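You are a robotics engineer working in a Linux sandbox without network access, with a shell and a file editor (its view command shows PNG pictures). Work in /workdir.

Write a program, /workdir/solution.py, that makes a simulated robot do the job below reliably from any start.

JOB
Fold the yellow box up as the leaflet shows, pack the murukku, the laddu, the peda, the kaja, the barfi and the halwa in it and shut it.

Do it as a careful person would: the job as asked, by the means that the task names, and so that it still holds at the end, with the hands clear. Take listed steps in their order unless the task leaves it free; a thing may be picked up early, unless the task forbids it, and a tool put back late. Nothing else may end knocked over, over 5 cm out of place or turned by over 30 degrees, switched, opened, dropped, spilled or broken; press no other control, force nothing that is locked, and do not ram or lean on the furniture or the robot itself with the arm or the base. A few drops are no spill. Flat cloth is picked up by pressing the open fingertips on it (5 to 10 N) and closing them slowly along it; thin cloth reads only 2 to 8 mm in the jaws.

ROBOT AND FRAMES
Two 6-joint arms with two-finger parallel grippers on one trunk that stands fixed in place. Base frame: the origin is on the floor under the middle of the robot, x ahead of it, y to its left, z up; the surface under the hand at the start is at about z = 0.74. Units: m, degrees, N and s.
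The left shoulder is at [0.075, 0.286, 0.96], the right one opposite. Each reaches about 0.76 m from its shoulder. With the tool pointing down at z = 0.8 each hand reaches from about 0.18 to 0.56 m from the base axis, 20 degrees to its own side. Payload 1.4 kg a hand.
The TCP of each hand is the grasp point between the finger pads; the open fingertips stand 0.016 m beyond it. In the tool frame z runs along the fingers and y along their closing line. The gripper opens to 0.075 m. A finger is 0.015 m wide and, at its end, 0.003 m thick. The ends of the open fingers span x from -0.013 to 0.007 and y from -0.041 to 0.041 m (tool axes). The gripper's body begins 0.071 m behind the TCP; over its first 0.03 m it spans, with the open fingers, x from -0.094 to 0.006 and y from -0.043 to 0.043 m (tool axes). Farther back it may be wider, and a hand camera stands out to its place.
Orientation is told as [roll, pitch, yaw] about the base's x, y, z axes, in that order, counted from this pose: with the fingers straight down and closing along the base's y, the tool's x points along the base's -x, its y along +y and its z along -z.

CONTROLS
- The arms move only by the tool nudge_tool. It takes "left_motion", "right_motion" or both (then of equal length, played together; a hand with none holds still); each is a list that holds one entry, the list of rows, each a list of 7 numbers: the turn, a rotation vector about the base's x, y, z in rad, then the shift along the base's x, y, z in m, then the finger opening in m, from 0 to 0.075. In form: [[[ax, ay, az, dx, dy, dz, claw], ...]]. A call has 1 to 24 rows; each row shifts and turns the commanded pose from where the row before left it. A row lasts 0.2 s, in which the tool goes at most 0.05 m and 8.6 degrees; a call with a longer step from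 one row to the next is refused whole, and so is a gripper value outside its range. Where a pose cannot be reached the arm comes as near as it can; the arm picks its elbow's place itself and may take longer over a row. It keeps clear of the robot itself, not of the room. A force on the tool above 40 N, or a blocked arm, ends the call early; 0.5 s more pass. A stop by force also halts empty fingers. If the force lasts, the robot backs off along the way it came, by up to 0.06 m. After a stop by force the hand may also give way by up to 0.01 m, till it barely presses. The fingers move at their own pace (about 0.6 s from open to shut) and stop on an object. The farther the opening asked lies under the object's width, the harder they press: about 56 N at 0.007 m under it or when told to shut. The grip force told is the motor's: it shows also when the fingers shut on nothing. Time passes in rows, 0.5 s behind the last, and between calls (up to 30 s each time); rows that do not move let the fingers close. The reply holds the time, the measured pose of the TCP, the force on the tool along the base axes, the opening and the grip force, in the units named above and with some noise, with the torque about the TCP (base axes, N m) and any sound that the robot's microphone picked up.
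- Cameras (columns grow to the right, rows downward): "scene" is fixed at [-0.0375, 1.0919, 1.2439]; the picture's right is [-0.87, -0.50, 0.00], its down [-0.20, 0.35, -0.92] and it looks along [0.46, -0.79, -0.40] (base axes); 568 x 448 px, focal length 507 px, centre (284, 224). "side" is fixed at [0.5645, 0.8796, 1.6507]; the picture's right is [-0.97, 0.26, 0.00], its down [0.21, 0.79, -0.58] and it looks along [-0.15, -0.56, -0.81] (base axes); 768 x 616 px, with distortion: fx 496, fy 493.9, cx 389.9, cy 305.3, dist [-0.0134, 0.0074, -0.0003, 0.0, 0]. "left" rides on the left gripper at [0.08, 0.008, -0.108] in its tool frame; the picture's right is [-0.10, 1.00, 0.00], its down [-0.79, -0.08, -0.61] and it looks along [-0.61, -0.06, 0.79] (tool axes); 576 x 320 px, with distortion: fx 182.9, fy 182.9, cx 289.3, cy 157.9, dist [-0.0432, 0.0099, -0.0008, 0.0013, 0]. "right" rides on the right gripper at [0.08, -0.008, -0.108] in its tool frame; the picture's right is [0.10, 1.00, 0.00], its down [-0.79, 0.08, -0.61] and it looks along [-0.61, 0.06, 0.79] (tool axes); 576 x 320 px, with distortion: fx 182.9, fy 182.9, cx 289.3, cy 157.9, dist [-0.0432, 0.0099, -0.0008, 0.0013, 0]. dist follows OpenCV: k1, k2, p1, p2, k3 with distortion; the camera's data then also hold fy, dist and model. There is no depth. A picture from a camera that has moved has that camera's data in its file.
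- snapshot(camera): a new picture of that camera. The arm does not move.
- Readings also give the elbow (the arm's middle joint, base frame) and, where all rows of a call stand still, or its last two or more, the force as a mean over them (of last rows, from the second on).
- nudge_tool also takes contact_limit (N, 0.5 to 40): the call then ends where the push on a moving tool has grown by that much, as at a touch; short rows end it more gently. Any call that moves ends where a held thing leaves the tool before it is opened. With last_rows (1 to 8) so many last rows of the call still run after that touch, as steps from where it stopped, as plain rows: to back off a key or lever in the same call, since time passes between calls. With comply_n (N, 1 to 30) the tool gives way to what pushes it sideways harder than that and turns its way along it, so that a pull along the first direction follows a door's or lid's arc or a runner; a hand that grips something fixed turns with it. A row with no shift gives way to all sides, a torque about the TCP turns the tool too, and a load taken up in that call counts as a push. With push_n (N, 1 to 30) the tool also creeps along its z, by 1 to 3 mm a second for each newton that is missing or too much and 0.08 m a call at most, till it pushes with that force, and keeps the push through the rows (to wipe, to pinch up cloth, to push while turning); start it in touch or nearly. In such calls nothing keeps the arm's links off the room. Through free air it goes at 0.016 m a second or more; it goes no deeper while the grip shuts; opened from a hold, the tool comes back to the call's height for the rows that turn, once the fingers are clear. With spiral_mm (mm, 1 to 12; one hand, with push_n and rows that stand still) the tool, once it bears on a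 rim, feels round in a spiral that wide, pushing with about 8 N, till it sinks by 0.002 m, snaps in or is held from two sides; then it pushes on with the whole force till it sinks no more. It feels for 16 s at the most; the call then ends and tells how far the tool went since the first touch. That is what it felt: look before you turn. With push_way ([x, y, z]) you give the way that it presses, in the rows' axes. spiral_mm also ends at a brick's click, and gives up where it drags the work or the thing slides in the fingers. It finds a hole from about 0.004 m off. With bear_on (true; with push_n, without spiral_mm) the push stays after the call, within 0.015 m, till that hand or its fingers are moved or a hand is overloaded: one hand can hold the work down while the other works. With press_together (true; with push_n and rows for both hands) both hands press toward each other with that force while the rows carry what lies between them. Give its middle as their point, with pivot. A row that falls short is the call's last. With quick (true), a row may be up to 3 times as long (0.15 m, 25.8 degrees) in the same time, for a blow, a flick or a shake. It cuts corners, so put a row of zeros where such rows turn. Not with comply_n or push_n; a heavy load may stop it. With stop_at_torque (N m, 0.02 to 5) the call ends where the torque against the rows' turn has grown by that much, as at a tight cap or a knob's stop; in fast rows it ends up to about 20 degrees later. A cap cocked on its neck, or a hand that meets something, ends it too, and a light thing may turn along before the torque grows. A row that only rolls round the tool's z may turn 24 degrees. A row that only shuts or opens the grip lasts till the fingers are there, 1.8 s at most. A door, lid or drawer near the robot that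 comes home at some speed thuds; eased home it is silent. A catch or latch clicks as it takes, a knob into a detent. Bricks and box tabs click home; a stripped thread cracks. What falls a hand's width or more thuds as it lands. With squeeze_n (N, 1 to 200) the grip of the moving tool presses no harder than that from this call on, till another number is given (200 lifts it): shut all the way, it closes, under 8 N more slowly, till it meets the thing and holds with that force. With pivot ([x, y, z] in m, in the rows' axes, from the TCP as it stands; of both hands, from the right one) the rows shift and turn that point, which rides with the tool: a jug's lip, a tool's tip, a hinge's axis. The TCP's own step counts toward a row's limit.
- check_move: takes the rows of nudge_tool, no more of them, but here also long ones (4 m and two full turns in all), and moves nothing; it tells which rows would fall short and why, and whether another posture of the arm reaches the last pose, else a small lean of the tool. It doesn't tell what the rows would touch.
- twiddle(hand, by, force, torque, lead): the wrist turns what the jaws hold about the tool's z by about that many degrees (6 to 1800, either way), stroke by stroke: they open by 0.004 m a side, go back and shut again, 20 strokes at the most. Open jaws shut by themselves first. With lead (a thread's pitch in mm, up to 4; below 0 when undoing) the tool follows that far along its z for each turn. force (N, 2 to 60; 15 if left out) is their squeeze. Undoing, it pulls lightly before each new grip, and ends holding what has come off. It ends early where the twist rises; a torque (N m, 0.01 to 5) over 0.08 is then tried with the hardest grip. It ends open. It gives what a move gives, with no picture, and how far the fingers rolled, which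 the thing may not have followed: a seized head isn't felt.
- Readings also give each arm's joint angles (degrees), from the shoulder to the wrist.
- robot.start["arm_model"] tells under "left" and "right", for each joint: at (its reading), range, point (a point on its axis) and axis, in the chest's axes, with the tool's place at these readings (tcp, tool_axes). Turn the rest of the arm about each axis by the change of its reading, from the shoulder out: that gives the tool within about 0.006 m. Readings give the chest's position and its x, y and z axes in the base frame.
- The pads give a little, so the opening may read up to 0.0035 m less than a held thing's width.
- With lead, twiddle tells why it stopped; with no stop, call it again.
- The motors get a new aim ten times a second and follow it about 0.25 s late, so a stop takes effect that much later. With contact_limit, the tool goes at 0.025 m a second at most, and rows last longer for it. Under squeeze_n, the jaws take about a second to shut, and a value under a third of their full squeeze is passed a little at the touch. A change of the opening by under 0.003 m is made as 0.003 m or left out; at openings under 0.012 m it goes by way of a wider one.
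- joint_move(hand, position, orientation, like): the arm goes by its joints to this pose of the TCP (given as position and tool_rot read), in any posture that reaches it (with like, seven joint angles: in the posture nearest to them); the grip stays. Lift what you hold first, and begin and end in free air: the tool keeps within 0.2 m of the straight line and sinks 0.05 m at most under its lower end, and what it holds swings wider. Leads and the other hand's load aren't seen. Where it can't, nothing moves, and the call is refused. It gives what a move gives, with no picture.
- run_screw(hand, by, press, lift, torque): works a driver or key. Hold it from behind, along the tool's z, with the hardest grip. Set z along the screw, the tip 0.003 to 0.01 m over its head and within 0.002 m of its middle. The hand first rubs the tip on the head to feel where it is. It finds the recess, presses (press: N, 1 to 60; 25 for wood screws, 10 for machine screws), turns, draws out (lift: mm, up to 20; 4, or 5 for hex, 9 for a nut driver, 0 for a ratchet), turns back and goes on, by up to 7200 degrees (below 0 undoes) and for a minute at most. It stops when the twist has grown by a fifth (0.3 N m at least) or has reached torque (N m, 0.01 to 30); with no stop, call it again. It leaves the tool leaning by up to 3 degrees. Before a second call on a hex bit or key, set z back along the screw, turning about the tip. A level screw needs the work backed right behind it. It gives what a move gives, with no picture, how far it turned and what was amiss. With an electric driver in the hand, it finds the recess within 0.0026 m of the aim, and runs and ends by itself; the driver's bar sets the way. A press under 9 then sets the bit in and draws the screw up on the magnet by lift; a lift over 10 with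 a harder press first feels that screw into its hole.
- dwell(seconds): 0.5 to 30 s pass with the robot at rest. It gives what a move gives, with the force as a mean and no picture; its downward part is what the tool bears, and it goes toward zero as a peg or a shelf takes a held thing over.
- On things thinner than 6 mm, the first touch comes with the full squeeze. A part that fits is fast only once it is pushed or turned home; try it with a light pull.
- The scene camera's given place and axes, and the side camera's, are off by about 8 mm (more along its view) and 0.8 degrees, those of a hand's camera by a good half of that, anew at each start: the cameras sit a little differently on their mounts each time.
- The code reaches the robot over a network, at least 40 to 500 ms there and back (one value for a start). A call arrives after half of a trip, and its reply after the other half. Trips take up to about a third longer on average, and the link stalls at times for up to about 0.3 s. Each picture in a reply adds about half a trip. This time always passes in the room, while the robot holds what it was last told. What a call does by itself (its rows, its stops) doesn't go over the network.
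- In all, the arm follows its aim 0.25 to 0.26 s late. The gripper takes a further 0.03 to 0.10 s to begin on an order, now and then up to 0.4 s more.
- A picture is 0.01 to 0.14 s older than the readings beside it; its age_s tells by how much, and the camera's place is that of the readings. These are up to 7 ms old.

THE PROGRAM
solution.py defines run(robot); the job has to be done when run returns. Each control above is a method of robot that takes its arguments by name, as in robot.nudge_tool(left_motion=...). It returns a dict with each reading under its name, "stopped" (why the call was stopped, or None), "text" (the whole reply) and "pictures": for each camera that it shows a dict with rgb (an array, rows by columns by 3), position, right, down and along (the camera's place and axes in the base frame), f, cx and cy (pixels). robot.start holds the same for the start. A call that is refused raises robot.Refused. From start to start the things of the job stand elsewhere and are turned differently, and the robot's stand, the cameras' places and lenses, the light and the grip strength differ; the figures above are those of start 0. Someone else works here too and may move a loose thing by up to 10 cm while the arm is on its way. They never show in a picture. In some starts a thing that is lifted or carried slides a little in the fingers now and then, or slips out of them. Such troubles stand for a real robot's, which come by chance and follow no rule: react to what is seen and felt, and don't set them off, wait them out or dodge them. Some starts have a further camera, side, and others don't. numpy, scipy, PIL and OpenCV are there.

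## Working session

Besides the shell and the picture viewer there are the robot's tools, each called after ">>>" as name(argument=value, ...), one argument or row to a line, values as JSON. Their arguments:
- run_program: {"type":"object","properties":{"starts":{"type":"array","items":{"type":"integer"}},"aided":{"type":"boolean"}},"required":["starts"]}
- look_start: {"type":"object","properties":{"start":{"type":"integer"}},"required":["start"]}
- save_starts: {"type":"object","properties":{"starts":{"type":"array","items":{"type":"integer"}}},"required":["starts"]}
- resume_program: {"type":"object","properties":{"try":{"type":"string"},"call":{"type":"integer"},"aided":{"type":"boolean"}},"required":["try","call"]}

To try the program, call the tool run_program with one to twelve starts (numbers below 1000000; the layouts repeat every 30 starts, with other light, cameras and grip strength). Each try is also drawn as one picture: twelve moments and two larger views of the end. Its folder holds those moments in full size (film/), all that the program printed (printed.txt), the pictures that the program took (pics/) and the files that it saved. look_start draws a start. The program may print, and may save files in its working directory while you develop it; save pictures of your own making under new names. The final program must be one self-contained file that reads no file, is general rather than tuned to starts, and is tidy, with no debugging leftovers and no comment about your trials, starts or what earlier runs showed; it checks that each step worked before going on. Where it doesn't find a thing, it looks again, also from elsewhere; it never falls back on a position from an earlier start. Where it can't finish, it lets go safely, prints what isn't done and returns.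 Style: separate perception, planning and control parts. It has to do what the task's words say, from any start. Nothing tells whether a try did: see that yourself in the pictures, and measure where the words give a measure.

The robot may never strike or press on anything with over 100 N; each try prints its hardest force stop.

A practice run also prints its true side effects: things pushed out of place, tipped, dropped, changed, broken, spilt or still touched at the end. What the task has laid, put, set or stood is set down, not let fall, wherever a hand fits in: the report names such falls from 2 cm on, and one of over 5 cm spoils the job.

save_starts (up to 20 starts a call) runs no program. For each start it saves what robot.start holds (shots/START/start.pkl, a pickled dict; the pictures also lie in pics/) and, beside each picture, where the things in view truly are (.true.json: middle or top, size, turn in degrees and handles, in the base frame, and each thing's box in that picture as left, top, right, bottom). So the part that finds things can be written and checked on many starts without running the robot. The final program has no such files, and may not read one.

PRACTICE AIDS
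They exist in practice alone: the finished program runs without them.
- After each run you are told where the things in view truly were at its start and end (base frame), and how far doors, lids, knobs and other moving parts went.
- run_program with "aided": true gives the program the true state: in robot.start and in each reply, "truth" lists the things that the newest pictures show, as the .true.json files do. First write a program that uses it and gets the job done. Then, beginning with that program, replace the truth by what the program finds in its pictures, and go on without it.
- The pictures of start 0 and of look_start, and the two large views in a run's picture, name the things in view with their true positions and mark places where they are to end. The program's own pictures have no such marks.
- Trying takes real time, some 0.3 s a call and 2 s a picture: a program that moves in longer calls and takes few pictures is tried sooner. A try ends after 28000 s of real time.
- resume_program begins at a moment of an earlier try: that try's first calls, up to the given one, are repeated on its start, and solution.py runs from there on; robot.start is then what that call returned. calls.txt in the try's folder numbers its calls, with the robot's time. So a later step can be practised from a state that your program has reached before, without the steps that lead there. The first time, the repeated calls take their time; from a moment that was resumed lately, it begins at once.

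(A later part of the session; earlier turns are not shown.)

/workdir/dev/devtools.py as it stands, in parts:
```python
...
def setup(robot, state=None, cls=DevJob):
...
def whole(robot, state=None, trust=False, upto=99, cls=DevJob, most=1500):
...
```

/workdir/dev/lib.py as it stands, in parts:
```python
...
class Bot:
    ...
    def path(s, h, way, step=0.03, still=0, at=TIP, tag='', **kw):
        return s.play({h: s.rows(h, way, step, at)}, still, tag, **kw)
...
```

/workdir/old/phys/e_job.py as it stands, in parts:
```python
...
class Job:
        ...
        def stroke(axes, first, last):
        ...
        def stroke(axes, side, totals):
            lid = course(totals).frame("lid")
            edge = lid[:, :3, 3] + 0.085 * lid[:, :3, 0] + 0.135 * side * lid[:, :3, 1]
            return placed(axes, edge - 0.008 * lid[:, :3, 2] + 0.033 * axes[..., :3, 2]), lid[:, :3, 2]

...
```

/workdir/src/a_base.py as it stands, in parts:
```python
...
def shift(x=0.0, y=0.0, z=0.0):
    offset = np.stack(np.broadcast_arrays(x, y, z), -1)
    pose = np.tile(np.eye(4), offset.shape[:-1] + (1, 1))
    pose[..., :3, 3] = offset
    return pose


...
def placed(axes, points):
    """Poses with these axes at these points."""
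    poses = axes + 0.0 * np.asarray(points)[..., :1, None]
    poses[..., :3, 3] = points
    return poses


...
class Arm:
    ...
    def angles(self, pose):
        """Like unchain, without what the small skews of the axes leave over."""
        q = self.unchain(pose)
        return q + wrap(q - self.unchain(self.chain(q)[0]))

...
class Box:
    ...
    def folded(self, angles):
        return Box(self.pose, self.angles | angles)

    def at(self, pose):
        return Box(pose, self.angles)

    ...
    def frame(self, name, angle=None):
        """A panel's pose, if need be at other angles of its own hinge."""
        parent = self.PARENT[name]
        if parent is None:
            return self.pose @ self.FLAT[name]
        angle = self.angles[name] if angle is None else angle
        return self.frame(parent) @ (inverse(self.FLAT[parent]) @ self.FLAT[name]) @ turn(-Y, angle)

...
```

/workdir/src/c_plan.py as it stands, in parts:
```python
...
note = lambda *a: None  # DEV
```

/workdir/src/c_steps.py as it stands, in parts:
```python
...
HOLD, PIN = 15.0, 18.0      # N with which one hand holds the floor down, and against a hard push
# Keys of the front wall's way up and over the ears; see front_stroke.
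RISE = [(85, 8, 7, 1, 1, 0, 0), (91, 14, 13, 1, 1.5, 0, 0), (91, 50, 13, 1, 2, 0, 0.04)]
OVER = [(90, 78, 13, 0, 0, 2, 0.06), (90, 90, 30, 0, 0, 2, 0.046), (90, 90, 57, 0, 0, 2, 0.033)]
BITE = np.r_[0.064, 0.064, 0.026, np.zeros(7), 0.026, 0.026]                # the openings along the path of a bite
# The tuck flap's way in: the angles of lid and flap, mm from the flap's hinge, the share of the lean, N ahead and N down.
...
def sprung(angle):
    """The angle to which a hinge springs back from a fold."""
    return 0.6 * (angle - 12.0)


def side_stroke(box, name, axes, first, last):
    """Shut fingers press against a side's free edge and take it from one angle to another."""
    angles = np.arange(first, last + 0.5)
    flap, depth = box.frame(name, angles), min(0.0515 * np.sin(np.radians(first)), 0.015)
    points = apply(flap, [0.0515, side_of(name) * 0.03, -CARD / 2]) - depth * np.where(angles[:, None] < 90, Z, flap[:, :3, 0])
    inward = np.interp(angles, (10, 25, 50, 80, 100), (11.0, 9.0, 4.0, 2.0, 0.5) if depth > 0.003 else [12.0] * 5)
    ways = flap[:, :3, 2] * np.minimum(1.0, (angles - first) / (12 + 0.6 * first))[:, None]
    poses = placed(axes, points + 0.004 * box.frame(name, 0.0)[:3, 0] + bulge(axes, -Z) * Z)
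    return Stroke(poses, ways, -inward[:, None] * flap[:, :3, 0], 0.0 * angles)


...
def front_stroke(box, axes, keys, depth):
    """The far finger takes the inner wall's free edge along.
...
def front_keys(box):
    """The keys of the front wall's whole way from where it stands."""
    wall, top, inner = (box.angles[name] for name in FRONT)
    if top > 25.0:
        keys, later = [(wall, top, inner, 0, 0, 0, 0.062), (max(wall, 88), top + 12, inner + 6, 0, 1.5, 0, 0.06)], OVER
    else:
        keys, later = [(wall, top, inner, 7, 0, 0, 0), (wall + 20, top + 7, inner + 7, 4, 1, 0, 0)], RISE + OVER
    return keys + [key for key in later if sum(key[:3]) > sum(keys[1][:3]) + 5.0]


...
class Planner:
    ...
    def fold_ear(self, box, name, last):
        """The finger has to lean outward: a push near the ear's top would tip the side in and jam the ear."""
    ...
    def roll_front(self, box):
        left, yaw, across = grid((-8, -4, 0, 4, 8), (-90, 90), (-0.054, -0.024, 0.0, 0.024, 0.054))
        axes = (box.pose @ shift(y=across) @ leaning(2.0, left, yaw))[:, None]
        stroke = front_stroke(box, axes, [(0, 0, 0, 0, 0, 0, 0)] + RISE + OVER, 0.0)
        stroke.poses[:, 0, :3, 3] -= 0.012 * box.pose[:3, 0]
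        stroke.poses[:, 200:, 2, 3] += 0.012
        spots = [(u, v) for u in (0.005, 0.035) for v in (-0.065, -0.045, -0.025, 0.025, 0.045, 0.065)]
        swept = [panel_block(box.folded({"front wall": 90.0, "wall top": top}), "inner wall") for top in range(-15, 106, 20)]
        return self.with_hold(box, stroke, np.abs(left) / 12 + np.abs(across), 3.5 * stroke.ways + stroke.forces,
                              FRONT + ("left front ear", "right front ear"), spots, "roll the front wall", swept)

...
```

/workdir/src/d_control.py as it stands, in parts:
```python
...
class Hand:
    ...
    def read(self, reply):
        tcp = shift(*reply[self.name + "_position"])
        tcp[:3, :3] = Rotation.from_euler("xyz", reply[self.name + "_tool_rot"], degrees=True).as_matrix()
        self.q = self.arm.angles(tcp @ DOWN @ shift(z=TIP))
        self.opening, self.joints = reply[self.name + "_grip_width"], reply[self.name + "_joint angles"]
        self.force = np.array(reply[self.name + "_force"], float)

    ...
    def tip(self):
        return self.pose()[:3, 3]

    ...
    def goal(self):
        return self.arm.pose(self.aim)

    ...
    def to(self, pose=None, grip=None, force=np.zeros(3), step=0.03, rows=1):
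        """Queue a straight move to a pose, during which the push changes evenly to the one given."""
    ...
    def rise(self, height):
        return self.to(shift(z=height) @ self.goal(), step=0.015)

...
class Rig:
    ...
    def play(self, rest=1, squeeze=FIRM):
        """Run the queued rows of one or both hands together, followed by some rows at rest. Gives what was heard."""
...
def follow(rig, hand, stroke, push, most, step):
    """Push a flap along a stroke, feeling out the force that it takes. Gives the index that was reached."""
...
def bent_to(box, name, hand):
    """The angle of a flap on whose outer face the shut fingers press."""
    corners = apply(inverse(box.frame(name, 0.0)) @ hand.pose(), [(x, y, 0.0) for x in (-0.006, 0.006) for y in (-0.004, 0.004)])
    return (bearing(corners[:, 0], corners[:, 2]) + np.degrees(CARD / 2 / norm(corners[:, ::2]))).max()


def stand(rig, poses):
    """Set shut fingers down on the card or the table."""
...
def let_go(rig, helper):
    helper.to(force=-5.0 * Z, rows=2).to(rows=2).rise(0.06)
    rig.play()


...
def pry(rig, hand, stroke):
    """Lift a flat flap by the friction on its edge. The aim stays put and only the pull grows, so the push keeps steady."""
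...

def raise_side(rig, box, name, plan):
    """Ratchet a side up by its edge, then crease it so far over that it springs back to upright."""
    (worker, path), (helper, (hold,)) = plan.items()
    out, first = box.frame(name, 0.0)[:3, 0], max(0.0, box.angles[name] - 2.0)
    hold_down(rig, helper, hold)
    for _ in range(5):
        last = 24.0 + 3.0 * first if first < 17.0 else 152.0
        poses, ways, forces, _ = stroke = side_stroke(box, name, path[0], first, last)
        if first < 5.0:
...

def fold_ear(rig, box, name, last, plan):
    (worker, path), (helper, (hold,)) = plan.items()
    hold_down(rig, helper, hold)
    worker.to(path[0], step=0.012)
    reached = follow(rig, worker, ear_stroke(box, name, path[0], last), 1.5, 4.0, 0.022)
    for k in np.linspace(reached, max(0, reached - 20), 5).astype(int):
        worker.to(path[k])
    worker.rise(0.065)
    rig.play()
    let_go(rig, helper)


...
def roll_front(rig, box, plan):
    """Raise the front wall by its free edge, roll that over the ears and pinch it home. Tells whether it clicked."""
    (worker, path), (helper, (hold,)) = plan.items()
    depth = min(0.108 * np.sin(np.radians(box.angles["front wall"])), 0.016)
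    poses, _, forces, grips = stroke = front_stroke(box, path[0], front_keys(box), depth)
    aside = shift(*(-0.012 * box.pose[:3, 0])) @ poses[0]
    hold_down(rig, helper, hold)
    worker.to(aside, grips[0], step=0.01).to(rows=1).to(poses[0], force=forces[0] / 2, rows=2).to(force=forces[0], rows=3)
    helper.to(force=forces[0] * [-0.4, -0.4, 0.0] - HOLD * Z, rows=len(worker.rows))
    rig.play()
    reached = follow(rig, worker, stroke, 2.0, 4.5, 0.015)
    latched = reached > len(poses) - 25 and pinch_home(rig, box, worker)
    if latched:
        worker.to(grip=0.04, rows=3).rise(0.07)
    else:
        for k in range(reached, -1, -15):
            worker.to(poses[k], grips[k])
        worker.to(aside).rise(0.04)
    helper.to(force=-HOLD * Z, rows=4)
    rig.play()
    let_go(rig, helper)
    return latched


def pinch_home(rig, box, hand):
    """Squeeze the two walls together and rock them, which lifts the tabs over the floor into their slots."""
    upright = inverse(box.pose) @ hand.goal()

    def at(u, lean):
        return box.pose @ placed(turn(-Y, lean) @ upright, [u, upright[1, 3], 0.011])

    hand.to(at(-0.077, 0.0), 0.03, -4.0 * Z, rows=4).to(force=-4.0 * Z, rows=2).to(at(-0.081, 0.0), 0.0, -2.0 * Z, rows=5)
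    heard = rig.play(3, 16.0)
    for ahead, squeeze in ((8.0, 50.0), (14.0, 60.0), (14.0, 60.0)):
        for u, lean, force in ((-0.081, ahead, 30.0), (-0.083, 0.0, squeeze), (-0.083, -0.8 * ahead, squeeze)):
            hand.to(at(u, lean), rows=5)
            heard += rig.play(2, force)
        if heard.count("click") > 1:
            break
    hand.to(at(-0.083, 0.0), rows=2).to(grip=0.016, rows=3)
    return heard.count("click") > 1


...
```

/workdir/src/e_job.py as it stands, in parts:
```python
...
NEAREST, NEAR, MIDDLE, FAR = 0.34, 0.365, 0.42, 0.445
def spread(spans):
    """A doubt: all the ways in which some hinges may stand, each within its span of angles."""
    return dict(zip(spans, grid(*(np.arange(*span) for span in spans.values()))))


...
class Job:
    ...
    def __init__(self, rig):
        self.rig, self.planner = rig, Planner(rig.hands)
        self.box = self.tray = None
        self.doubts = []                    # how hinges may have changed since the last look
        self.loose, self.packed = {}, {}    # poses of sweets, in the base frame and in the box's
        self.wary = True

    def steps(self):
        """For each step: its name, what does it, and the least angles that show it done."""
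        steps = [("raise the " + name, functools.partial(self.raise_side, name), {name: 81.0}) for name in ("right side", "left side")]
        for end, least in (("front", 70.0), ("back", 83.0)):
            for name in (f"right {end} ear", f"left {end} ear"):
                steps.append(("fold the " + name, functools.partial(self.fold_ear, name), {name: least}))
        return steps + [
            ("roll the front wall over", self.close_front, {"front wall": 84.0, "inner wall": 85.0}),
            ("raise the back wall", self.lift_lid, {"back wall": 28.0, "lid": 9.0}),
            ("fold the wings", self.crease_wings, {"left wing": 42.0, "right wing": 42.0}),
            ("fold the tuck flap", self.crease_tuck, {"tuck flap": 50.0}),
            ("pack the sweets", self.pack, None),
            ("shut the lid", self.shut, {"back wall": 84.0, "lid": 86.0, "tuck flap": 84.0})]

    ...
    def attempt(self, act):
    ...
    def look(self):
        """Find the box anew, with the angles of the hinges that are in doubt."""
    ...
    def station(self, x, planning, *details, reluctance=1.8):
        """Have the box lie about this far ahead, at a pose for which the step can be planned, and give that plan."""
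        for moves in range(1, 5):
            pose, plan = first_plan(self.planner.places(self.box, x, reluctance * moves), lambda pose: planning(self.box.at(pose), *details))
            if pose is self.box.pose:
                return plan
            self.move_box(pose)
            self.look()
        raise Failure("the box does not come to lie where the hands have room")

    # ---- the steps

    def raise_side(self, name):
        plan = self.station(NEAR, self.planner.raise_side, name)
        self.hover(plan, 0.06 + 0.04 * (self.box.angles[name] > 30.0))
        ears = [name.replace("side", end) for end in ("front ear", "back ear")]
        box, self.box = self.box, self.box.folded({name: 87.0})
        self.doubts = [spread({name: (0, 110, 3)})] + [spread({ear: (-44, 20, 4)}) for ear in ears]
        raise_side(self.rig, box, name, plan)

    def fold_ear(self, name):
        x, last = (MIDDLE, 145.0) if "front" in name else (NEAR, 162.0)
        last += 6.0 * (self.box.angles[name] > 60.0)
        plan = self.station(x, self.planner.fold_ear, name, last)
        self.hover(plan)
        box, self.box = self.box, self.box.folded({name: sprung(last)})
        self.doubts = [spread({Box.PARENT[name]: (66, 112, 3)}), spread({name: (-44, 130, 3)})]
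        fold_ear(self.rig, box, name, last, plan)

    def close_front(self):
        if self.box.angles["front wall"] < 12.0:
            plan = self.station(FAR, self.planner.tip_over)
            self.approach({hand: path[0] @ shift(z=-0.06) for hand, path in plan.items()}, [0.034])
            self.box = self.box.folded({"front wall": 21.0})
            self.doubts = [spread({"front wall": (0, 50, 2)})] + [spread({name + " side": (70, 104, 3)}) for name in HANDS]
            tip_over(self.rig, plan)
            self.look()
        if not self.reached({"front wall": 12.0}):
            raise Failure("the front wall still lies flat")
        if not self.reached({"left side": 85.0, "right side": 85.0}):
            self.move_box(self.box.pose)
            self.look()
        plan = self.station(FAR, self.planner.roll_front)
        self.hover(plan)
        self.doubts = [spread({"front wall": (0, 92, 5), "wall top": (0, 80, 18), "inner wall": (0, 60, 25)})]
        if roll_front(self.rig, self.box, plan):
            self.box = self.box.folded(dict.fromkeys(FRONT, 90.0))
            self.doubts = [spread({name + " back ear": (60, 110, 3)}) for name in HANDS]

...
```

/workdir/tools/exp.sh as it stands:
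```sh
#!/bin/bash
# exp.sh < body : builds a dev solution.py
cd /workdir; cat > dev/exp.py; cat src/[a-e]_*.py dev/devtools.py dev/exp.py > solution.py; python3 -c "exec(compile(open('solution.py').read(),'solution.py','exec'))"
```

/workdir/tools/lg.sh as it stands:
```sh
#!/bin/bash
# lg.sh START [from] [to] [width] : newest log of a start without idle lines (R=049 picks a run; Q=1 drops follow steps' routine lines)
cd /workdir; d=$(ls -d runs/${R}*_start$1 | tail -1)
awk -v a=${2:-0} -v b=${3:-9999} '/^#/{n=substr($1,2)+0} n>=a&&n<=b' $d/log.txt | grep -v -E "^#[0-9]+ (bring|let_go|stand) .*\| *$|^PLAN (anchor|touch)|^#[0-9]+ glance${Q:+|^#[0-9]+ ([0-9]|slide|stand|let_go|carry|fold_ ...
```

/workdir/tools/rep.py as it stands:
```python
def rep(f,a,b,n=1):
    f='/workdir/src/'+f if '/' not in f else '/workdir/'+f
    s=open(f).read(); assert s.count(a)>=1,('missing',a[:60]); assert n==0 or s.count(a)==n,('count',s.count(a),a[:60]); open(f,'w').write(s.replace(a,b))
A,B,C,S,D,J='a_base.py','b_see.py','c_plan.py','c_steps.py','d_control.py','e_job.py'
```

```bash
cd /workdir
python3 - <<'E'
exec(open('/workdir/tools/rep.py').read())
rep(S,'''RISE = [(85, 8, 7, 1, 1, 0, 0), (91, 14, 13, 1, 1.5, 0, 0), (91, 50, 13, 1, 2, 0, 0.04)]
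OVER = [(90, 78, 13, 0, 0, 2, 0.06), (90, 90, 30, 0, 0, 2, 0.046), (90, 90, 57, 0, 0, 2, 0.033)]
''','''RISE = [(85, 8, 7, 1, 1, 0, 0), (90, 14, 13, 1, 1.5, 0, 0), (89, 45, 13, 2, 2, 0, 0.04), (88, 66, 13, 2, 2, 0, 0.06)]
OVER = [(76, 58, 6, 1, 1, 0, 0.06), (84, 76, 12, 1, 0, 2, 0.06), (85, 90, 14, 1, 0, 2, 0.058), (87, 90, 33, 0, 0, 2, 0.048),
        (89, 90, 57, 0, 0, 2, 0.033)]
''')
rep(S,'''    if top > 25.0:
        keys, later = [(wall, top, inner, 0, 0, 0, 0.062), (max(wall, 88), top + 12, inner + 6, 0, 1.5, 0, 0.06)], OVER
    else:
        keys, later = [(wall, top, inner, 7, 0, 0, 0), (wall + 20, top + 7, inner + 7, 4, 1, 0, 0)], RISE + OVER
    return keys + [key for key in later if sum(key[:3]) > sum(keys[1][:3]) + 5.0]
''','''    flat = wall + top + inner < 60.0
    keys = [(wall, top, inner, 7 * flat, 0, 0, 0), (wall + 20, top + 7, inner + 7, 4 * flat, 1, 0, 0)]
    return keys + [key for key in RISE if sum(key[:3]) > sum(keys[1][:3]) + 5.0 and key[1] > top]
''')
rep(S,'''"""The keys of the front wall's whole way from where it stands."""''','''"""The keys of the front wall's way up from where it stands."""''')
rep(S,'''[(0, 0, 0, 0, 0, 0, 0)] + RISE + OVER, 0.0)''','''[(0, 0, 0, 0, 0, 0, 0)] + RISE + OVER[2:], 0.0)''')
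rep(D,'''    reached = follow(rig, worker, stroke, 2.0, 4.5, 0.015)
    latched = reached > len(poses) - 25 and pinch_home(rig, box, worker)
''','''    reached = follow(rig, worker, stroke, 2.0, 4.5, 0.015)
    latched = False
    if reached > len(poses) - 20:
        over = front_stroke(box, path[0], OVER, depth)
        worker.to(over.poses[0], over.grips[0], over.forces[0] + 1.5 * over.ways[0], rows=4)
        rig.play()
        latched = follow(rig, worker, over, 2.2, 4.5, 0.011) > len(over.poses) - 25 and pinch_home(rig, box, worker)
''')
rep(D,'''    for ahead, squeeze in ((8.0, 50.0), (14.0, 60.0), (14.0, 60.0)):
        for u, lean, force in ((-0.081, ahead, 30.0), (-0.083, 0.0, squeeze), (-0.083, -0.8 * ahead, squeeze)):
''','''    for ahead, squeeze in ((8.0, 50.0), (12.0, 60.0)):
        for u, lean, force in ((-0.081, ahead, 30.0), (-0.083, 0.0, squeeze), (-0.083, -6.0, squeeze)):
''')
rep(D,"worker.to(grip=0.04, rows=3).rise(0.07)","worker.to(grip=0.06, rows=4).rise(0.07)")
E
tools/exp.sh <<'E'
def run(robot):
    job,rig=setup(robot,'051_start9/state294.pkl'); job.attempt(job.close_front); job.look()
E
```

```text
(no output)
```

>>> resume_program(
  try="051_start9",
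  call=294,
  aided=true,
)

```text
start 9: the program ran to its end; ended at 647 s after 32 calls; force stops 0; side effects: none; picture: runs/057_start9/film.png
truly, at the start (base frame, m): yellow box middle [0.363, 0.128, 0.741], turned -82.0 degrees; murukku middle [0.351, -0.092, 0.753], turned -106.0 degrees; yellow box inside top [0.364, 0.128, 0.743], turned -82.0 degrees; laddu middle [0.349, -0.181, 0.761], turned -99.0 degrees; peda middle [0.437, -0.093, 0.753], turned -92.0 degrees; kaja middle [0.435, -0.183, 0.753], turned -85.0 degrees; barfi middle [0.523, -0.095, 0.753], turned -78.0 degrees; halwa middle [0.521, -0.185, 0.754], turned -71.0 degrees; yellow box right front ear middle [0.267, -0.008, 0.741], turned to -0.0 degrees (shut 90.0, open 0.0); yellow box front wall middle [0.251, 0.113, 0.741], turned to -0.0 degrees (shut 90.0, open 0.0); yellow box wall top middle [0.223, 0.109, 0.741], turned to -0.0 degrees (shut 90.0, open 0.0); yellow box inner wall middle [0.195, 0.105, 0.741], turned to -0.0 degrees (shut 90.0, open 0.0); yellow box right side middle [0.379, 0.006, 0.741], turned to 0.0 degrees (shut 90.0, open 0.0); pink tray middle [0.436, -0.138, 0.747], turned -91.0 degrees; dishcloth middle [0.356, -0.447, 0.759], its own corners [[0.314, -0.424, 0.741], [0.311, -0.503, 0.747], [0.453, -0.494, 0.742], [0.5, -0.372, 0.741]], 27% lying open; yellow box left front ear middle [0.235, 0.234, 0.741], turned to -0.0 degrees (shut 90.0, open 0.0)
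truly, at the end (base frame, m): yellow box middle [0.442, 0.13, 0.742], turned -91.0 degrees; murukku middle [0.351, -0.092, 0.753], turned -106.0 degrees; yellow box inside top [0.444, 0.13, 0.743], turned -91.0 degrees; laddu middle [0.349, -0.181, 0.761], turned -99.0 degrees; peda middle [0.437, -0.093, 0.753], turned -92.0 degrees; kaja middle [0.435, -0.183, 0.753], turned -85.0 degrees; barfi middle [0.523, -0.095, 0.753], turned -78.0 degrees; halwa middle [0.521, -0.185, 0.754], turned -71.0 degrees; yellow box inner wall middle [0.325, 0.132, 0.813], turned to 7.0 degrees (shut 90.0, open 0.0); yellow box wall top middle [0.324, 0.132, 0.785], turned to 34.5 degrees (shut 90.0, open 0.0); yellow box left front ear middle [0.357, 0.201, 0.77], turned to 84.1 degrees (shut 90.0, open 0.0); yellow box right front ear middle [0.355, 0.061, 0.77], turned to 83.3 degrees (shut 90.0, open 0.0); yellow box front wall middle [0.34, 0.131, 0.762], turned to 51.3 degrees (shut 90.0, open 0.0); yellow box left side middle [0.444, 0.229, 0.767], turned to 84.8 degrees (shut 90.0, open 0.0); yellow box right side middle [0.441, 0.031, 0.767], turned to 84.9 degrees (shut 90.0, open 0.0); yellow box right back ear middle [0.523, 0.059, 0.769], turned to 93.5 degrees (shut 90.0, open 0.0)
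truly, parts that move: yellow box right front ear turns from 90 (shut) to 0 (open) degrees: -0 at the start, -0 to 101.3 on the way, 83.3 at the end; yellow box front wall turns from 90 (shut) to 0 (open) degrees: -0 at the start, -0 to 91.7 on the way, 51.3 at the end; yellow box wall top turns from 90 (shut) to 0 (open) degrees: -0 at the start, -0 to 64.2 on the way, 34.5 at the end; yellow box inner wall turns from 90 (shut) to 0 (open) degrees: -0 at the start, -0 to 20.3 on the way, 7 at the end; yellow box right side turns from 90 (shut) to 0 (open) degrees: 0 at the start, 0 to 87.8 on the way, 84.9 at the end; yellow box left front ear turns from 90 (shut) to 0 (open) degrees: -0 at the start, -0 to 104.6 on the way, 84.1 at the end; yellow box left side turns from 90 (shut) to 0 (open) degrees: 88.6 at the start, 83.4 to 88.6 on the way, 84.8 at the end; yellow box right back ear turns from 90 (shut) to 0 (open) degrees: 93.5 at the start, 93.5 to 93.5 on the way, 93.5 at the end
```

```bash
cd /workdir && tools/lg.sh 9 309 400 165
```

```text
#309 71/151 t2.1 l -111,54,94 e 0,2,-1 F -4,1,2 | fw=71 lfe=86 rfe=85 
#310 80/151 t2.1 l -95,54,96 e 2,1,0 F -3,2,2 | fw=80 lfe=88 rfe=87 
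#311 95/151 t1.9 l -79,54,94 e 2,0,-1 F -4,1,0 | fw=90 iw=6 lfe=90 rfe=90 wt=7 
#312 127/151 t1.6 l -76,54,81 e -7,1,1 F -1,0,6 g36 | 442,130,-1 fw=92 iw=13 lfe=102 ls=84 rfe=97 wt=26 
#313 151/151 t1.5 l -81,54,65 e -1,0,2 F 0,0,5 g60 | iw=14 lfe=105 ls=83 rfe=101 rs=82 wt=54 
#314 roll_front l -101,54,81 e 4,1,-2 F 0,-1,1 g60 | fw=86 iw=6 lfe=89 rfe=89 wt=40 
#315 13/96 t2.2 l -92,54,74 e -8,2,-2 F -4,0,4 g60 | fw=91 iw=5 lfe=94 rfe=95 wt=38 
#316 21/96 t2.9 l -88,54,69 e -9,2,0 F -3,2,6 g60 | iw=6 lfe=95 rfe=96 wt=46 
#317 27/96 t3.7 l -85,54,65 e -9,2,-1 F -3,1,8 g60 | iw=9 lfe=98 rfe=98 rs=83 wt=58 
#318 35/96 t4.4 l -81,54,59 e -12,3,2 F -3,1,12 g60 | iw=14 lfe=99 ls=84 rfe=99 rs=84 wt=61 
#319 39/96 t4.5 l -80,54,56 e -13,3,4 F -5,0,14 g60 | iw=18 wt=62 
#320 41/96 t4.5 l -79,54,55 e -14,3,4 F -4,-1,14 g60 | iw=20 wt=64 
#321 roll_front l -209,54,56 e 3,0,-1 F 1,0,-2 r 5,-45,6 e -1,1,-2 F -1,-1,14 | fw=51 iw=7 lfe=84 rfe=83 rs=85 wt=34 
#324 bring r -108,-56,131 e 3,2,3 F 2,2,0 | ls=85 
#326 LOOK 474/587 454,130,-1 e 3,1,1 fw=50(-2) wt=21(-13) iw=24(+17) rfe=75(-9) WRONG
```

```bash
cd /workdir
python3 - <<'E'
exec(open('/workdir/tools/rep.py').read())
s=open('/workdir/src/'+D).read()
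a=s.index('def raise_side(rig'); b=s.index('def fold_ear(rig')
s=s[:a]+'''def crease_side(rig, box, name, hand, stroke, bend):
    """Press a side that leans far over down to this angle."""
    for push in np.arange(7.0, 24.0, 1.2):
        if bent_to(box, name, hand) > bend or hand.force[2] > 21.0:
            break
        hand.to(stroke.poses[-1], force=push * stroke.ways[-1], rows=2)
        rig.tag = f'{bent_to(box, name, hand):.0f} crease {push:.1f}'  # DEV
        rig.play()
    note('bent', round(bent_to(box, name, hand)), 'for', round(bend))  # DEV


def raise_side(rig, box, name, bend, plan):
    """Ratchet a side up by its edge, then bend it so far over that it springs back to upright."""
    (worker, path), (helper, (hold,)) = plan.items()
    stand(rig, {worker: path[0], helper: hold})
    box = box.at(shift(z=np.clip(worker.tip()[2] - path[0, 2, 3], -0.003, 0.003)) @ box.pose)
    out, first = box.frame(name, 0.0)[:3, 0], max(0.0, box.angles[name] - 2.0)
    for _ in range(6):
        last = 24.0 + 3.0 * first if first < 17.0 else 125.0 if first < 55.0 else 150.0
        poses, _, forces, _ = stroke = side_stroke(box, name, path[0], first, last)
        down = -9.0 * Z * (first < 5.0)
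        worker.to(shift(*(0.008 * out)) @ poses[0], force=down / 3, step=0.008, rows=3)
        worker.to(poses[0], force=forces[0] / 2 + down / 4, rows=3).to(rows=2).to(force=forces[0] / 4 + down, rows=3)
        helper.to(hold, force=-PIN * Z, rows=len(worker.rows)).to(force=forces[0] * [-0.7, -0.7, 0.0] - PIN * Z, rows=4)
        worker.to(force=forces[0] + down, rows=4)
        rig.play()
        if first < 3.0:
            reached = pry(rig, worker, stroke)
        else:
            reached = follow(rig, worker, stroke, *((6.0, 9.0, 0.011) if last < 90.0 else (5.0, 7.0, 0.014)))
        if first + reached > 128.0:
            crease_side(rig, box, name, worker, stroke, bend)
        for k in range(reached, max(0, int(80.0 - first)), -14):
            worker.to(poses[k])
        worker.to(placed(poses[0], [*(poses[0, :2, 3] + 0.016 * out[:2]), max(worker.goal()[2, 3], worker.tip()[2])]), rows=5)
        helper.to(force=-HOLD * Z, rows=4)
        rig.play()
        if not first + 3.0 < sprung(first + reached) < 69.0:
            break
        first = sprung(first + reached)
    worker.rise(0.04)
    let_go(rig, helper)


'''+s[b:]
open('/workdir/src/'+D,'w').write(s)
rep(S,"min(0.0515 * np.sin(np.radians(first)), 0.015)","np.interp(first, (0, 17, 45, 60), (0.0, 0.015, 0.015, 0.009))")
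rep(D,'''    latched = False
    if reached > len(poses) - 20:
        over = front_stroke(box, path[0], OVER, depth)
        worker.to(over.poses[0], over.grips[0], over.forces[0] + 1.5 * over.ways[0], rows=4)
        rig.play()
        latched = follow(rig, worker, over, 2.2, 4.5, 0.011) > len(over.poses) - 25 and pinch_home(rig, box, worker)
''','''    latched = reached > len(poses) - 25 and pinch_home(rig, box, worker)
''')
rep(D,'''    if latched:
        worker.to(grip=0.06''','''    if reached > len(poses) - 25:
        worker.to(grip=0.06''')
rep(S,'''RISE = [(85, 8, 7, 1, 1, 0, 0), (90, 14, 13, 1, 1.5, 0, 0), (89, 45, 13, 2, 2, 0, 0.04), (88, 66, 13, 2, 2, 0, 0.06)]
OVER = [(76, 58, 6, 1, 1, 0, 0.06), (84, 76, 12, 1, 0, 2, 0.06), (85, 90, 14, 1, 0, 2, 0.058), (87, 90, 33, 0, 0, 2, 0.048),
        (89, 90, 57, 0, 0, 2, 0.033)]
''','''ROLL = [(85, 8, 7, 1, 1, 0, 0), (90, 14, 13, 1, 1.5, 0, 0), (90, 50, 13, 1, 2, 0, 0.04), (88, 78, 13, 0.5, 0, 2, 0.06),
        (88, 90, 30, 0.5, 0, 2, 0.048), (89, 90, 57, 0, 0, 2, 0.033)]
''')
rep(S,"[key for key in RISE if","[key for key in ROLL if")
rep(S,"+ RISE + OVER[2:], 0.0)","+ ROLL, 0.0)")
rep(S,"the front wall's way up from where it stands","the front wall's whole way from where it stands")
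rep(S,"and key[1] > top]","and key[1] > min(top, 80.0)]")
rep(J,'''        self.wary = True
''','''        self.bends = {}                     # how far hinges have been overbent
        self.wary = True
''')
rep(J,'''    # ---- the steps
''','''    def overbend(self, name, first, rest):
        """How far to bend a hinge for it to come to this rest, going by where it came to rest the last time."""
        short = rest - self.box.angles[name]
        self.bends[name] = min(self.bends.get(name, first) + (short < 25.0) * np.clip(short / 0.6, 0.0, 10.0), first + 16.0)
        return self.bends[name]

    # ---- the steps
''')
rep(J,'''        box, self.box = self.box, self.box.folded({name: 87.0})
''','''        bend = self.overbend(name, 156.0, 92.0)
        box, self.box = self.box, self.box.folded({name: 92.0})
''')
rep(J,"spread({ear: (-44, 20, 4)})","spread({ear: (-52, 20, 4)})")
rep(J,"raise_side(self.rig, box, name, plan)","raise_side(self.rig, box, name, bend, plan)")
rep(J,'''        x, last = (MIDDLE, 145.0) if "front" in name else (NEAR, 162.0)
        last += 6.0 * (self.box.angles[name] > 60.0)
        plan = self.station(x, self.planner.fold_ear, name, last)
''','''        last = self.overbend(name, 160.0, 89.0)
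        plan = self.station(MIDDLE if "front" in name else NEAR, self.planner.fold_ear, name, last)
''')
rep(J,"spread({name: (-44, 130, 3)})","spread({name: (-50, 130, 3)})")
rep(J,"{name: 81.0}) for name in","{name: 88.5}) for name in")
rep(J,'''        for end, least in (("front", 70.0), ("back", 83.0)):
            for name in (f"right {end} ear", f"left {end} ear"):
                steps.append(("fold the " + name, functools.partial(self.fold_ear, name), {name: least}))
''','''        for name in ("right front ear", "left front ear", "right back ear", "left back ear"):
            steps.append(("fold the " + name, functools.partial(self.fold_ear, name), {name: 83.0}))
''')
rep(J,'{"left side": 85.0, "right side": 85.0}','{"left side": 89.0, "right side": 89.0}')
E
tools/exp.sh <<'E'
def run(robot):
    job=whole(robot,upto=6,most=450)
    job.attempt(job.close_front); job.look()
E
```

```text
(no output)
```

>>> run_program(
  starts=[9,0,1],
  aided=true,
)

```text
start 9: the program ran to its end; ended at 729 s after 370 calls; force stops 0; side effects: none; picture: runs/058_start9/film.png
truly, at the start (base frame, m): yellow box middle [0.363, 0.128, 0.741], turned -82.0 degrees; murukku middle [0.351, -0.092, 0.753], turned -106.0 degrees; yellow box inside top [0.364, 0.128, 0.743], turned -82.0 degrees; laddu middle [0.349, -0.181, 0.761], turned -99.0 degrees; peda middle [0.437, -0.093, 0.753], turned -92.0 degrees; kaja middle [0.435, -0.183, 0.753], turned -85.0 degrees; barfi middle [0.523, -0.095, 0.753], turned -78.0 degrees; halwa middle [0.521, -0.185, 0.754], turned -71.0 degrees; yellow box right front ear middle [0.267, -0.008, 0.741], turned to -0.0 degrees (shut 90.0, open 0.0); yellow box front wall middle [0.251, 0.113, 0.741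], turned to -0.0 degrees (shut 90.0, open 0.0); yellow box wall top middle [0.223, 0.109, 0.741], turned to -0.0 degrees (shut 90.0, open 0.0); yellow box inner wall middle [0.195, 0.105, 0.741], turned to -0.0 degrees (shut 90.0, open 0.0); yellow box right side middle [0.379, 0.006, 0.741], turned to 0.0 degrees (shut 90.0, open 0.0); pink tray middle [0.436, -0.138, 0.747], turned -91.0 degrees; dishcloth middle [0.356, -0.447, 0.759], its own corners [[0.314, -0.424, 0.741], [0.311, -0.503, 0.747], [0.453, -0.494, 0.742], [0.5, -0.372, 0.741]], 27% lying open; yellow box left front ear middle [0.235, 0.234, 0.741], turned to -0.0 degrees (shut 90.0, open 0.0)
truly, at the end (base frame, m): yellow box middle [0.443, 0.138, 0.741], turned -90.0 degrees; murukku middle [0.351, -0.092, 0.753], turned -106.0 degrees; yellow box inside top [0.445, 0.138, 0.743], turned -90.0 degrees; laddu middle [0.349, -0.182, 0.761], turned -99.0 degrees; peda middle [0.437, -0.093, 0.753], turned -92.0 degrees; kaja middle [0.435, -0.183, 0.753], turned -85.0 degrees; barfi middle [0.523, -0.095, 0.753], turned -78.0 degrees; halwa middle [0.521, -0.185, 0.754], turned -71.0 degrees; yellow box left side middle [0.443, 0.234, 0.767], turned to 91.5 degrees (shut 90.0, open 0.0); yellow box right side middle [0.443, 0.041, 0.767], turned to 89.0 degrees (shut 90.0, open 0.0); yellow box wall top middle [0.36, 0.138, 0.793], turned to 79.2 degrees (shut 90.0, open 0.0); yellow box left front ear middle [0.36, 0.204, 0.766], turned to 89.6 degrees (shut 90.0, open 0.0); yellow box left back ear middle [0.525, 0.205, 0.766], turned to 92.8 degrees (shut 90.0, open 0.0); yellow box right front ear middle [0.36, 0.07, 0.768], turned to 89.6 degrees (shut 90.0, open 0.0); yellow box right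 back ear middle [0.525, 0.069, 0.768], turned to 92.8 degrees (shut 90.0, open 0.0); yellow box inner wall middle [0.364, 0.138, 0.769], turned to 99.8 degrees (shut 90.0, open 0.0)
truly, parts that move: yellow box right front ear turns from 90 (shut) to 0 (open) degrees: -0 at the start, -63.6 to 160.8 on the way, 89.6 at the end; yellow box front wall turns from 90 (shut) to 0 (open) degrees: -0 at the start, -0 to 90.7 on the way, 89.6 at the end; yellow box wall top turns from 90 (shut) to 0 (open) degrees: -0 at the start, -0 to 96 on the way, 79.2 at the end; yellow box inner wall turns from 90 (shut) to 0 (open) degrees: -0 at the start, -0 to 105.9 on the way, 99.8 at the end; yellow box right side turns from 90 (shut) to 0 (open) degrees: 0 at the start, 0 to 157.1 on the way, 89 at the end; yellow box left front ear turns from 90 (shut) to 0 (open) degrees: -0 at the start, -69 to 172 on the way, 89.6 at the end; yellow box left side turns from 90 (shut) to 0 (open) degrees: 0 at the start, 0 to 158.2 on the way, 91.5 at the end; yellow box left back ear turns from 90 (shut) to 0 (open) degrees: 0 at the start, -68.9 to 167.5 on the way, 92.8 at the end

start 0: the program ran to its end; ended at 412 s after 207 calls; force stops 0; side effects: none; picture: runs/058_start0/film.png
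truly, at the start (base frame, m): yellow box middle [0.322, 0.145, 0.741], turned -96.0 degrees; murukku middle [0.346, -0.096, 0.753], turned -106.0 degrees; yellow box inside top [0.323, 0.144, 0.743], turned -96.0 degrees; laddu middle [0.344, -0.186, 0.761], turned -99.0 degrees; peda middle [0.432, -0.097, 0.753], turned -92.0 degrees; kaja middle [0.43, -0.187, 0.753], turned -85.0 degrees; barfi middle [0.518, -0.099, 0.753], turned -78.0 degrees; halwa middle [0.516, -0.189, 0.754], turned -71.0 degrees; yellow box right side middle [0.309, 0.023, 0.741], turned to 0.0 degrees (shut 90.0, open 0.0); pink tray middle [0.431, -0.142, 0.747], turned -91.0 degrees; yellow box right front ear middle [0.197, 0.035, 0.741], turned to -0.0 degrees (shut 90.0, open 0.0); yellow box front wall middle [0.21, 0.156, 0.741], turned to -0.0 degrees (shut 90.0, open 0.0); yellow box wall top middle [0.181, 0.159, 0.741], turned to -0.0 degrees (shut 90.0, open 0.0); yellow box inner wall middle [0.153, 0.162, 0.741], turned to -0.0 degrees (shut 90.0, open 0.0); yellow box right back ear middle [0.42, 0.012, 0.741], turned to 0.0 degrees (shut 90.0, open 0.0); dishcloth middle [0.356, -0.447, 0.759], its own corners [[0.314, -0.424, 0.741], [0.311, -0.503, 0.747], [0.453, -0.494, 0.742], [0.5, -0.372, 0.741]], 27% lying open
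truly, at the end (base frame, m): yellow box middle [0.371, 0.13, 0.742], turned -90.0 degrees; murukku middle [0.346, -0.096, 0.753], turned -106.0 degrees; yellow box inside top [0.373, 0.13, 0.743], turned -90.0 degrees; laddu middle [0.344, -0.186, 0.761], turned -99.0 degrees; peda middle [0.432, -0.097, 0.753], turned -92.0 degrees; kaja middle [0.43, -0.187, 0.753], turned -85.0 degrees; barfi middle [0.518, -0.099, 0.753], turned -78.0 degrees; halwa middle [0.516, -0.189, 0.754], turned -71.0 degrees; yellow box left side middle [0.372, 0.252, 0.742], turned to 0.1 degrees (shut 90.0, open 0.0); yellow box right side middle [0.37, 0.008, 0.742], turned to 0.0 degrees (shut 90.0, open 0.0); yellow box left front ear middle [0.26, 0.253, 0.742], turned to 0.0 degrees (shut 90.0, open 0.0); yellow box front wall middle [0.259, 0.131, 0.742], turned to 0.0 degrees (shut 90.0, open 0.0); yellow box back wall middle [0.484, 0.129, 0.741], turned to -0.0 degrees (shut 90.0, open 0.0); yellow box right back ear middle [0.482, 0.007, 0.742], turned to 0.0 degrees (shut 90.0, open 0.0); yellow box wall top middle [0.23, 0.131, 0.742], turned to -0.0 degrees (shut 90.0, open 0.0); yellow box left back ear middle [0.484, 0.251, 0.742], turned to 0.1 degrees (shut 90.0, open 0.0)
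truly, parts that move: yellow box right side turns from 90 (shut) to 0 (open) degrees: 0 at the start, 0 to 14.3 on the way, 0 at the end; yellow box right front ear turns from 90 (shut) to 0 (open) degrees: -0 at the start, -0 to 0.1 on the way, 0.1 at the end; yellow box front wall turns from 90 (shut) to 0 (open) degrees: -0 at the start, -0 to -0 on the way, 0 at the end; yellow box wall top turns from 90 (shut) to 0 (open) degrees: -0 at the start, -0 to -0 on the way, -0 at the end; yellow box inner wall turns from 90 (shut) to 0 (open) degrees: -0 at the start, -0 to -0 on the way, -0 at the end; yellow box right back ear turns from 90 (shut) to 0 (open) degrees: 0 at the start, 0 to 0 on the way, 0 at the end; yellow box left side turns from 90 (shut) to 0 (open) degrees: 0 at the start, 0 to 0.1 on the way, 0.1 at the end; yellow box left front ear turns from 90 (shut) to 0 (open) degrees: -0 at the start, -0 to -0 on the way, 0 at the end
GAVE UP raise the right side it did not work, though tried again and again
Trying again: the hands have no room, wherever the box lies

start 1: the program ran to its end; ended at 335 s after 194 calls; force stops 0; side effects: none; picture: runs/058_start1/film.png
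truly, at the start (base frame, m): yellow box middle [0.296, 0.237, 0.741], turned -68.0 degrees; murukku middle [0.344, 0.005, 0.753], turned -105.0 degrees; yellow box inside top [0.298, 0.238, 0.743], turned -68.0 degrees; laddu middle [0.344, -0.085, 0.761], turned -98.0 degrees; peda middle [0.43, 0.005, 0.753], turned -91.0 degrees; kaja middle [0.43, -0.085, 0.753], turned -84.0 degrees; barfi middle [0.516, 0.005, 0.753], turned -77.0 degrees; halwa middle [0.516, -0.085, 0.754], turned -70.0 degrees; yellow box right side middle [0.341, 0.123, 0.741], turned to 0.0 degrees (shut 90.0, open 0.0); yellow box right back ear middle [0.445, 0.165, 0.741], turned to 0.0 degrees (shut 90.0, open 0.0); yellow box back wall middle [0.401, 0.278, 0.741], turned to -0.0 degrees (shut 90.0, open 0.0); yellow box right front ear middle [0.237, 0.082, 0.741], turned to -0.0 degrees (shut 90.0, open 0.0); yellow box front wall middle [0.192, 0.196, 0.741], turned to -0.0 degrees (shut 90.0, open 0.0); yellow box wall top middle [0.165, 0.185, 0.741], turned to -0.0 degrees (shut 90.0, open 0.0); yellow box right lid wing middle [0.545, 0.215, 0.741], turned to 0.0 degrees (shut 90.0, open 0.0); dishcloth middle [0.356, -0.347, 0.759], its own corners [[0.314, -0.324, 0.741], [0.311, -0.403, 0.747], [0.453, -0.394, 0.742], [0.5, -0.272, 0.741]], 27% lying open
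truly, at the end (base frame, m): yellow box middle [0.367, 0.228, 0.742], turned -90.0 degrees; murukku middle [0.344, 0.005, 0.753], turned -105.0 degrees; yellow box inside top [0.369, 0.228, 0.743], turned -90.0 degrees; laddu middle [0.344, -0.085, 0.761], turned -98.0 degrees; peda middle [0.43, 0.005, 0.753], turned -91.0 degrees; kaja middle [0.43, -0.085, 0.753], turned -84.0 degrees; barfi middle [0.516, 0.005, 0.753], turned -77.0 degrees; halwa middle [0.516, -0.085, 0.754], turned -70.0 degrees; yellow box left side middle [0.367, 0.351, 0.742], turned to 0.2 degrees (shut 90.0, open 0.0); yellow box right side middle [0.368, 0.106, 0.742], turned to 0.1 degrees (shut 90.0, open 0.0); yellow box front wall middle [0.255, 0.228, 0.742], turned to 0.0 degrees (shut 90.0, open 0.0); yellow box right front ear middle [0.255, 0.106, 0.742], turned to 0.0 degrees (shut 90.0, open 0.0); yellow box wall top middle [0.226, 0.228, 0.742], turned to -0.0 degrees (shut 90.0, open 0.0); yellow box left front ear middle [0.254, 0.35, 0.742], turned to 0.0 degrees (shut 90.0, open 0.0); yellow box inner wall middle [0.198, 0.228, 0.742], turned to -0.0 degrees (shut 90.0, open 0.0); yellow box left back ear middle [0.479, 0.351, 0.742], turned to 0.1 degrees (shut 90.0, open 0.0)
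truly, parts that move: yellow box right side turns from 90 (shut) to 0 (open) degrees: 0 at the start, 0 to 11.6 on the way, 0.1 at the end; yellow box right back ear turns from 90 (shut) to 0 (open) degrees: 0 at the start, 0 to 0.1 on the way, 0.1 at the end; yellow box back wall turns from 90 (shut) to 0 (open) degrees: -0 at the start, -0 to -0 on the way, -0 at the end; yellow box right front ear turns from 90 (shut) to 0 (open) degrees: -0 at the start, -0 to -0 on the way, 0 at the end; yellow box front wall turns from 90 (shut) to 0 (open) degrees: -0 at the start, -0 to 0.1 on the way, 0 at the end; yellow box wall top turns from 90 (shut) to 0 (open) degrees: -0 at the start, -0 to -0 on the way, -0 at the end; yellow box right lid wing turns from 90 (shut) to 0 (open) degrees: 0 at the start, 0 to 0 on the way, 0 at the end; yellow box left side turns from 90 (shut) to 0 (open) degrees: 0 at the start, 0 to 0.2 on the way, 0.2 at the end
GAVE UP raise the right side it did not work, though tried again and again
Trying again: the hands have no room, wherever the box lies
```

```bash
cd /workdir && tools/lg.sh 0 42 110 130; echo; tools/lg.sh 1 50 100 130 | grep -E "pry|raise_side|stand" | head -24; echo; tools/lg.sh 9 40 66 130
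```

```text
#42 LOOK 286/297 357,133,-1 e -1,0,0 
PLAN raise the right side r2:0.09 l55:0.96 gap 24
#48 raise_side l -30,25,5 e -2,2,-1 F -1,8,15 r -30,-152,1 e -2,2,0 F 1,-14,2 | 363,134,-2 
#49 pry -1 r -30,-152,1 e -2,2,1 F 1,-13,-1
#50 pry 1 r -30,-152,1 e -2,2,2 F 1,-13,-1 | rs=2 
#51 pry 3 r -30,-152,1 e -2,2,4 F 0,-12,-2 | rs=4 
#52 pry 5 r -30,-152,1 e -2,2,7 F 0,-13,-2 | rs=7 
#53 pry 7 r -30,-152,1 e -2,3,11 F 0,-13,-2 | rs=11 
#54 pry 9 r -30,-152,1 e -2,3,13 F -1,-14,-3 | rs=14 
#55 pry 11 r -30,-152,1 e 30,115,86 F -1,1,0 | 364,126,-1 rs=0 
#56 raise_side l -30,25,5 e 0,-4,-1 F 1,-5,10 r -30,-168,87 e 8,10,8 F 1,2,0 | 364,127,-1 
#57 let_go l -30,25,65 e 1,-1,0 F 0,0,-0 r -30,-168,127 e 0,2,1 F 0,1,-1 | 364,128,-2 
#61 LOOK 286/293 358,127,-1 e -1,0,0 rs=0(+0) rfe=1(+1) rbe=-0(-0)
PLAN raise the right side r0:0.69 l56:0.96 gap 27
PLAN slide the box l0:1.00 r0:1.00 gap 96
#67 slide l 23,133,3 e 0,2,0 F -2,-1,6 r 29,-107,3 e 0,-2,0 F -4,-3,6 | 369,137,0 
#68 slide l 23,133,73 e 2,0,0 F 0,-1,-2 r 29,-107,73 e 1,1,1 F -1,0,-2
#72 LOOK 269/276 364,137,0 e 0,0,0 
PLAN raise the right side r0:0.57 l56:0.96 gap 26
#78 raise_side l 0,25,5 e -2,1,-1 F -1,8,16 r -30,-152,0 e -3,2,0 F -1,-13,3 | 369,138,0 
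#79 pry -1 r -30,-152,0 e -1,4,4 F 0,-12,-1 | rs=4 
#80 pry 1 r -30,-152,0 e -1,4,5 F 1,-10,-2 | rs=5 
#81 pry 3 r -30,-152,0 e -1,4,7 F 1,-11,-2 | 369,138,-1 rs=7 
#82 pry 5 r -30,-152,0 e -1,4,10 F 1,-10,-4 | rs=11 
#83 pry 7 r -30,-152,0 e 7,87,56 F 0,0,-1 | 369,132,-1 rs=0 
#84 raise_side l 0,25,5 e -1,-4,-1 F 0,-4,10 r -30,-168,56 e -1,1,-2 F 2,2,0
#85 let_go l 0,25,65 e 1,-1,1 F 1,0,-1 r -30,-168,96 e -1,0,1 F -2,1,-1 | 369,133,-1 
#89 LOOK 286/291 364,133,0 e 0,0,0 rs=0(+0) rfe=1(+1) rbe=-0(-0)
PLAN raise the right side r2:0.04 l55:0.96 gap 26
#95 raise_side l -30,25,5 e -3,1,0 F 0,9,15 r -30,-152,1 e -3,3,0 F 0,-13,3 | 369,134,-1 
#96 pry -1 r -30,-152,1 e -3,3,1 F 1,-12,-2
#97 pry 1 r -30,-152,1 e -3,3,2 F 0,-13,-2 | rs=1 
#98 pry 3 r -30,-152,1 e -3,3,4 F -1,-12,-2 | rs=4 
#99 pry 5 r -30,-152,1 e -3,3,8 F 0,-13,-2 | rs=8 
#100 pry 7 r -30,-152,1 e -3,3,10 F -1,-13,-3 | rs=11 
#101 pry 9 r -30,-152,1 e 29,110,78 F 1,-1,1 | 370,130,-1 rs=0 
#102 raise_side l -30,25,5 e -2,-3,-1 F 0,-4,9 r -30,-168,79 e 2,4,2 F 0,1,-2
#107 LOOK 284/291 365,130,0 e 0,0,0 rs=0(+0) rfe=0(+0) rbe=-0(-0)
PLAN raise the right side r5:-0.29 l55:0.96 gap 25

#51 raise_side l 0,25,5 e -2,2,-1 F 0,9,18 r -30,-152,2 e -7,4,-1 F -1,-13,2 | 359,240,8 
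#52 pry -1 r -30,-152,2 e -8,4,0 F -1,-12,-1 | rs=1 
#53 pry 1 r -30,-152,2 e -8,4,1 F -2,-11,-2
#54 pry 3 r -30,-152,2 e -8,4,2 F -2,-11,-3 | rs=4 
#55 pry 5 r -30,-152,2 e -8,5,9 F -2,-12,-2 | rs=10 
#56 pry 7 r -30,-152,2 e 29,109,94 F -1,-1,0 | 358,232,8 rs=0 
#57 raise_side l 0,25,5 e -6,-7,-1 F 1,-3,10 r -30,-168,97 e -1,2,-1 F 0,0,-1 | 358,231,8 
#68 raise_side l 0,25,5 e -2,0,-1 F 0,8,17 r -30,-152,2 e -8,4,-1 F -1,-14,2
#69 pry -1 r -30,-152,2 e -7,4,0 F -1,-13,0
#70 pry 1 r -30,-152,2 e -7,4,2 F -1,-13,-2 | rs=3 
#71 pry 3 r -30,-152,2 e -7,4,3 F -1,-12,-2 | rs=4 
#72 pry 5 r -30,-152,2 e -7,5,8 F -2,-12,-2 | rs=9 
#73 pry 7 r -30,-152,2 e 18,107,83 F -1,1,1 | 357,226,8 rs=0 
#74 raise_side l 0,25,5 e -5,-7,-1 F 0,-4,10 r -30,-168,85 e 1,3,0 F -1,-1,-2 | 356,225,8 
#97 raise_side l -60,25,5 e -1,-1,-1 F 1,10,17 r -30,-152,3 e -5,3,-1 F 1,-12,2
#98 pry -1 r -30,-152,3 e -6,4,-1 F -1,-11,-1
#99 pry 1 r -30,-152,3 e -6,4,0 F -1,-11,-1 | rs=1 
#100 pry 3 r -30,-152,3 e -6,4,3 F -1,-11,-2 | rs=5 

#40 LOOK 282/292 366,138,3 e -1,1,0 
PLAN raise the right side r4:-0.20 l55:0.96 gap 24
#46 raise_side l -30,25,5 e -2,2,0 F -2,10,18 r -30,-152,2 e -4,0,-1 F 2,-13,4 | 358,139,3 
#47 pry -1 r -30,-152,2 e -4,0,-1 F 0,-13,-1
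#48 pry 1 r -30,-152,2 e -4,0,0 F 0,-13,-1
#49 pry 3 r -30,-152,2 e -5,0,2 F -2,-13,-2 | rs=3 
#50 pry 5 r -30,-152,2 e -4,1,6 F -1,-13,-3 | rs=8 
#51 pry 7 r -30,-152,2 e -5,1,7 F -2,-13,-3 | rs=9 
#52 pry 9 r -30,-152,2 e -4,2,11 F -2,-13,-4 | rs=14 
#53 pry 11 r -30,-152,2 e -3,4,18 F -4,-14,-2 | 359,139,3 rs=22 
#54 raise_side l -30,25,5 e 1,1,0 F 0,-2,13 r -30,-168,21 e 0,1,5 F 0,2,0 | 359,139,4 rs=5 
#55 raise_side l -30,25,5 e -1,2,0 F -2,10,17 r -30,-152,2 e 0,0,3 F -1,-12,0 | rs=6 
#56 13/35 t6.0 r -30,-150,14 e 0,3,5 F 1,-10,-2 | rs=21 
#57 32/35 t5.3 r -30,-142,29 e 1,1,2 F 2,-7,-3 | 359,139,3 rs=36 
#58 raise_side l -30,25,5 e 1,1,-1 F 1,-2,15 r -30,-168,31 e 5,5,1 F 1,1,-1 | rs=14 
#59 raise_side l -30,25,5 e 0,2,0 F -2,9,18 r -30,-150,3 e -3,-1,0 F 0,-13,1 | rs=12 
#60 13/57 t6.0 r -30,-146,13 e -2,0,1 F 1,-8,-2 | rs=25 
#61 27/57 t5.9 r -30,-139,24 e -2,-2,1 F 0,-8,-2 | rs=39 
#62 40/57 t5.9 r -30,-130,31 e -2,-2,3 F -2,-8,1 | rs=52 
#63 53/57 t5.9 r -30,-120,37 e -2,3,5 F -3,-7,3 | rs=72 
#64 raise_side l -30,25,5 e 1,2,0 F -1,-2,13 r -30,-166,42 e -2,2,-1 F 1,2,-1 | rs=35 
#65 raise_side l -30,25,5 e 0,3,0 F -1,6,19 r -30,-143,19 e 0,-2,1 F -1,-9,4
#66 16/88 t5.0 r -30,-133,29 e 0,-1,0 F 0,-4,0 | rs=50 
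```

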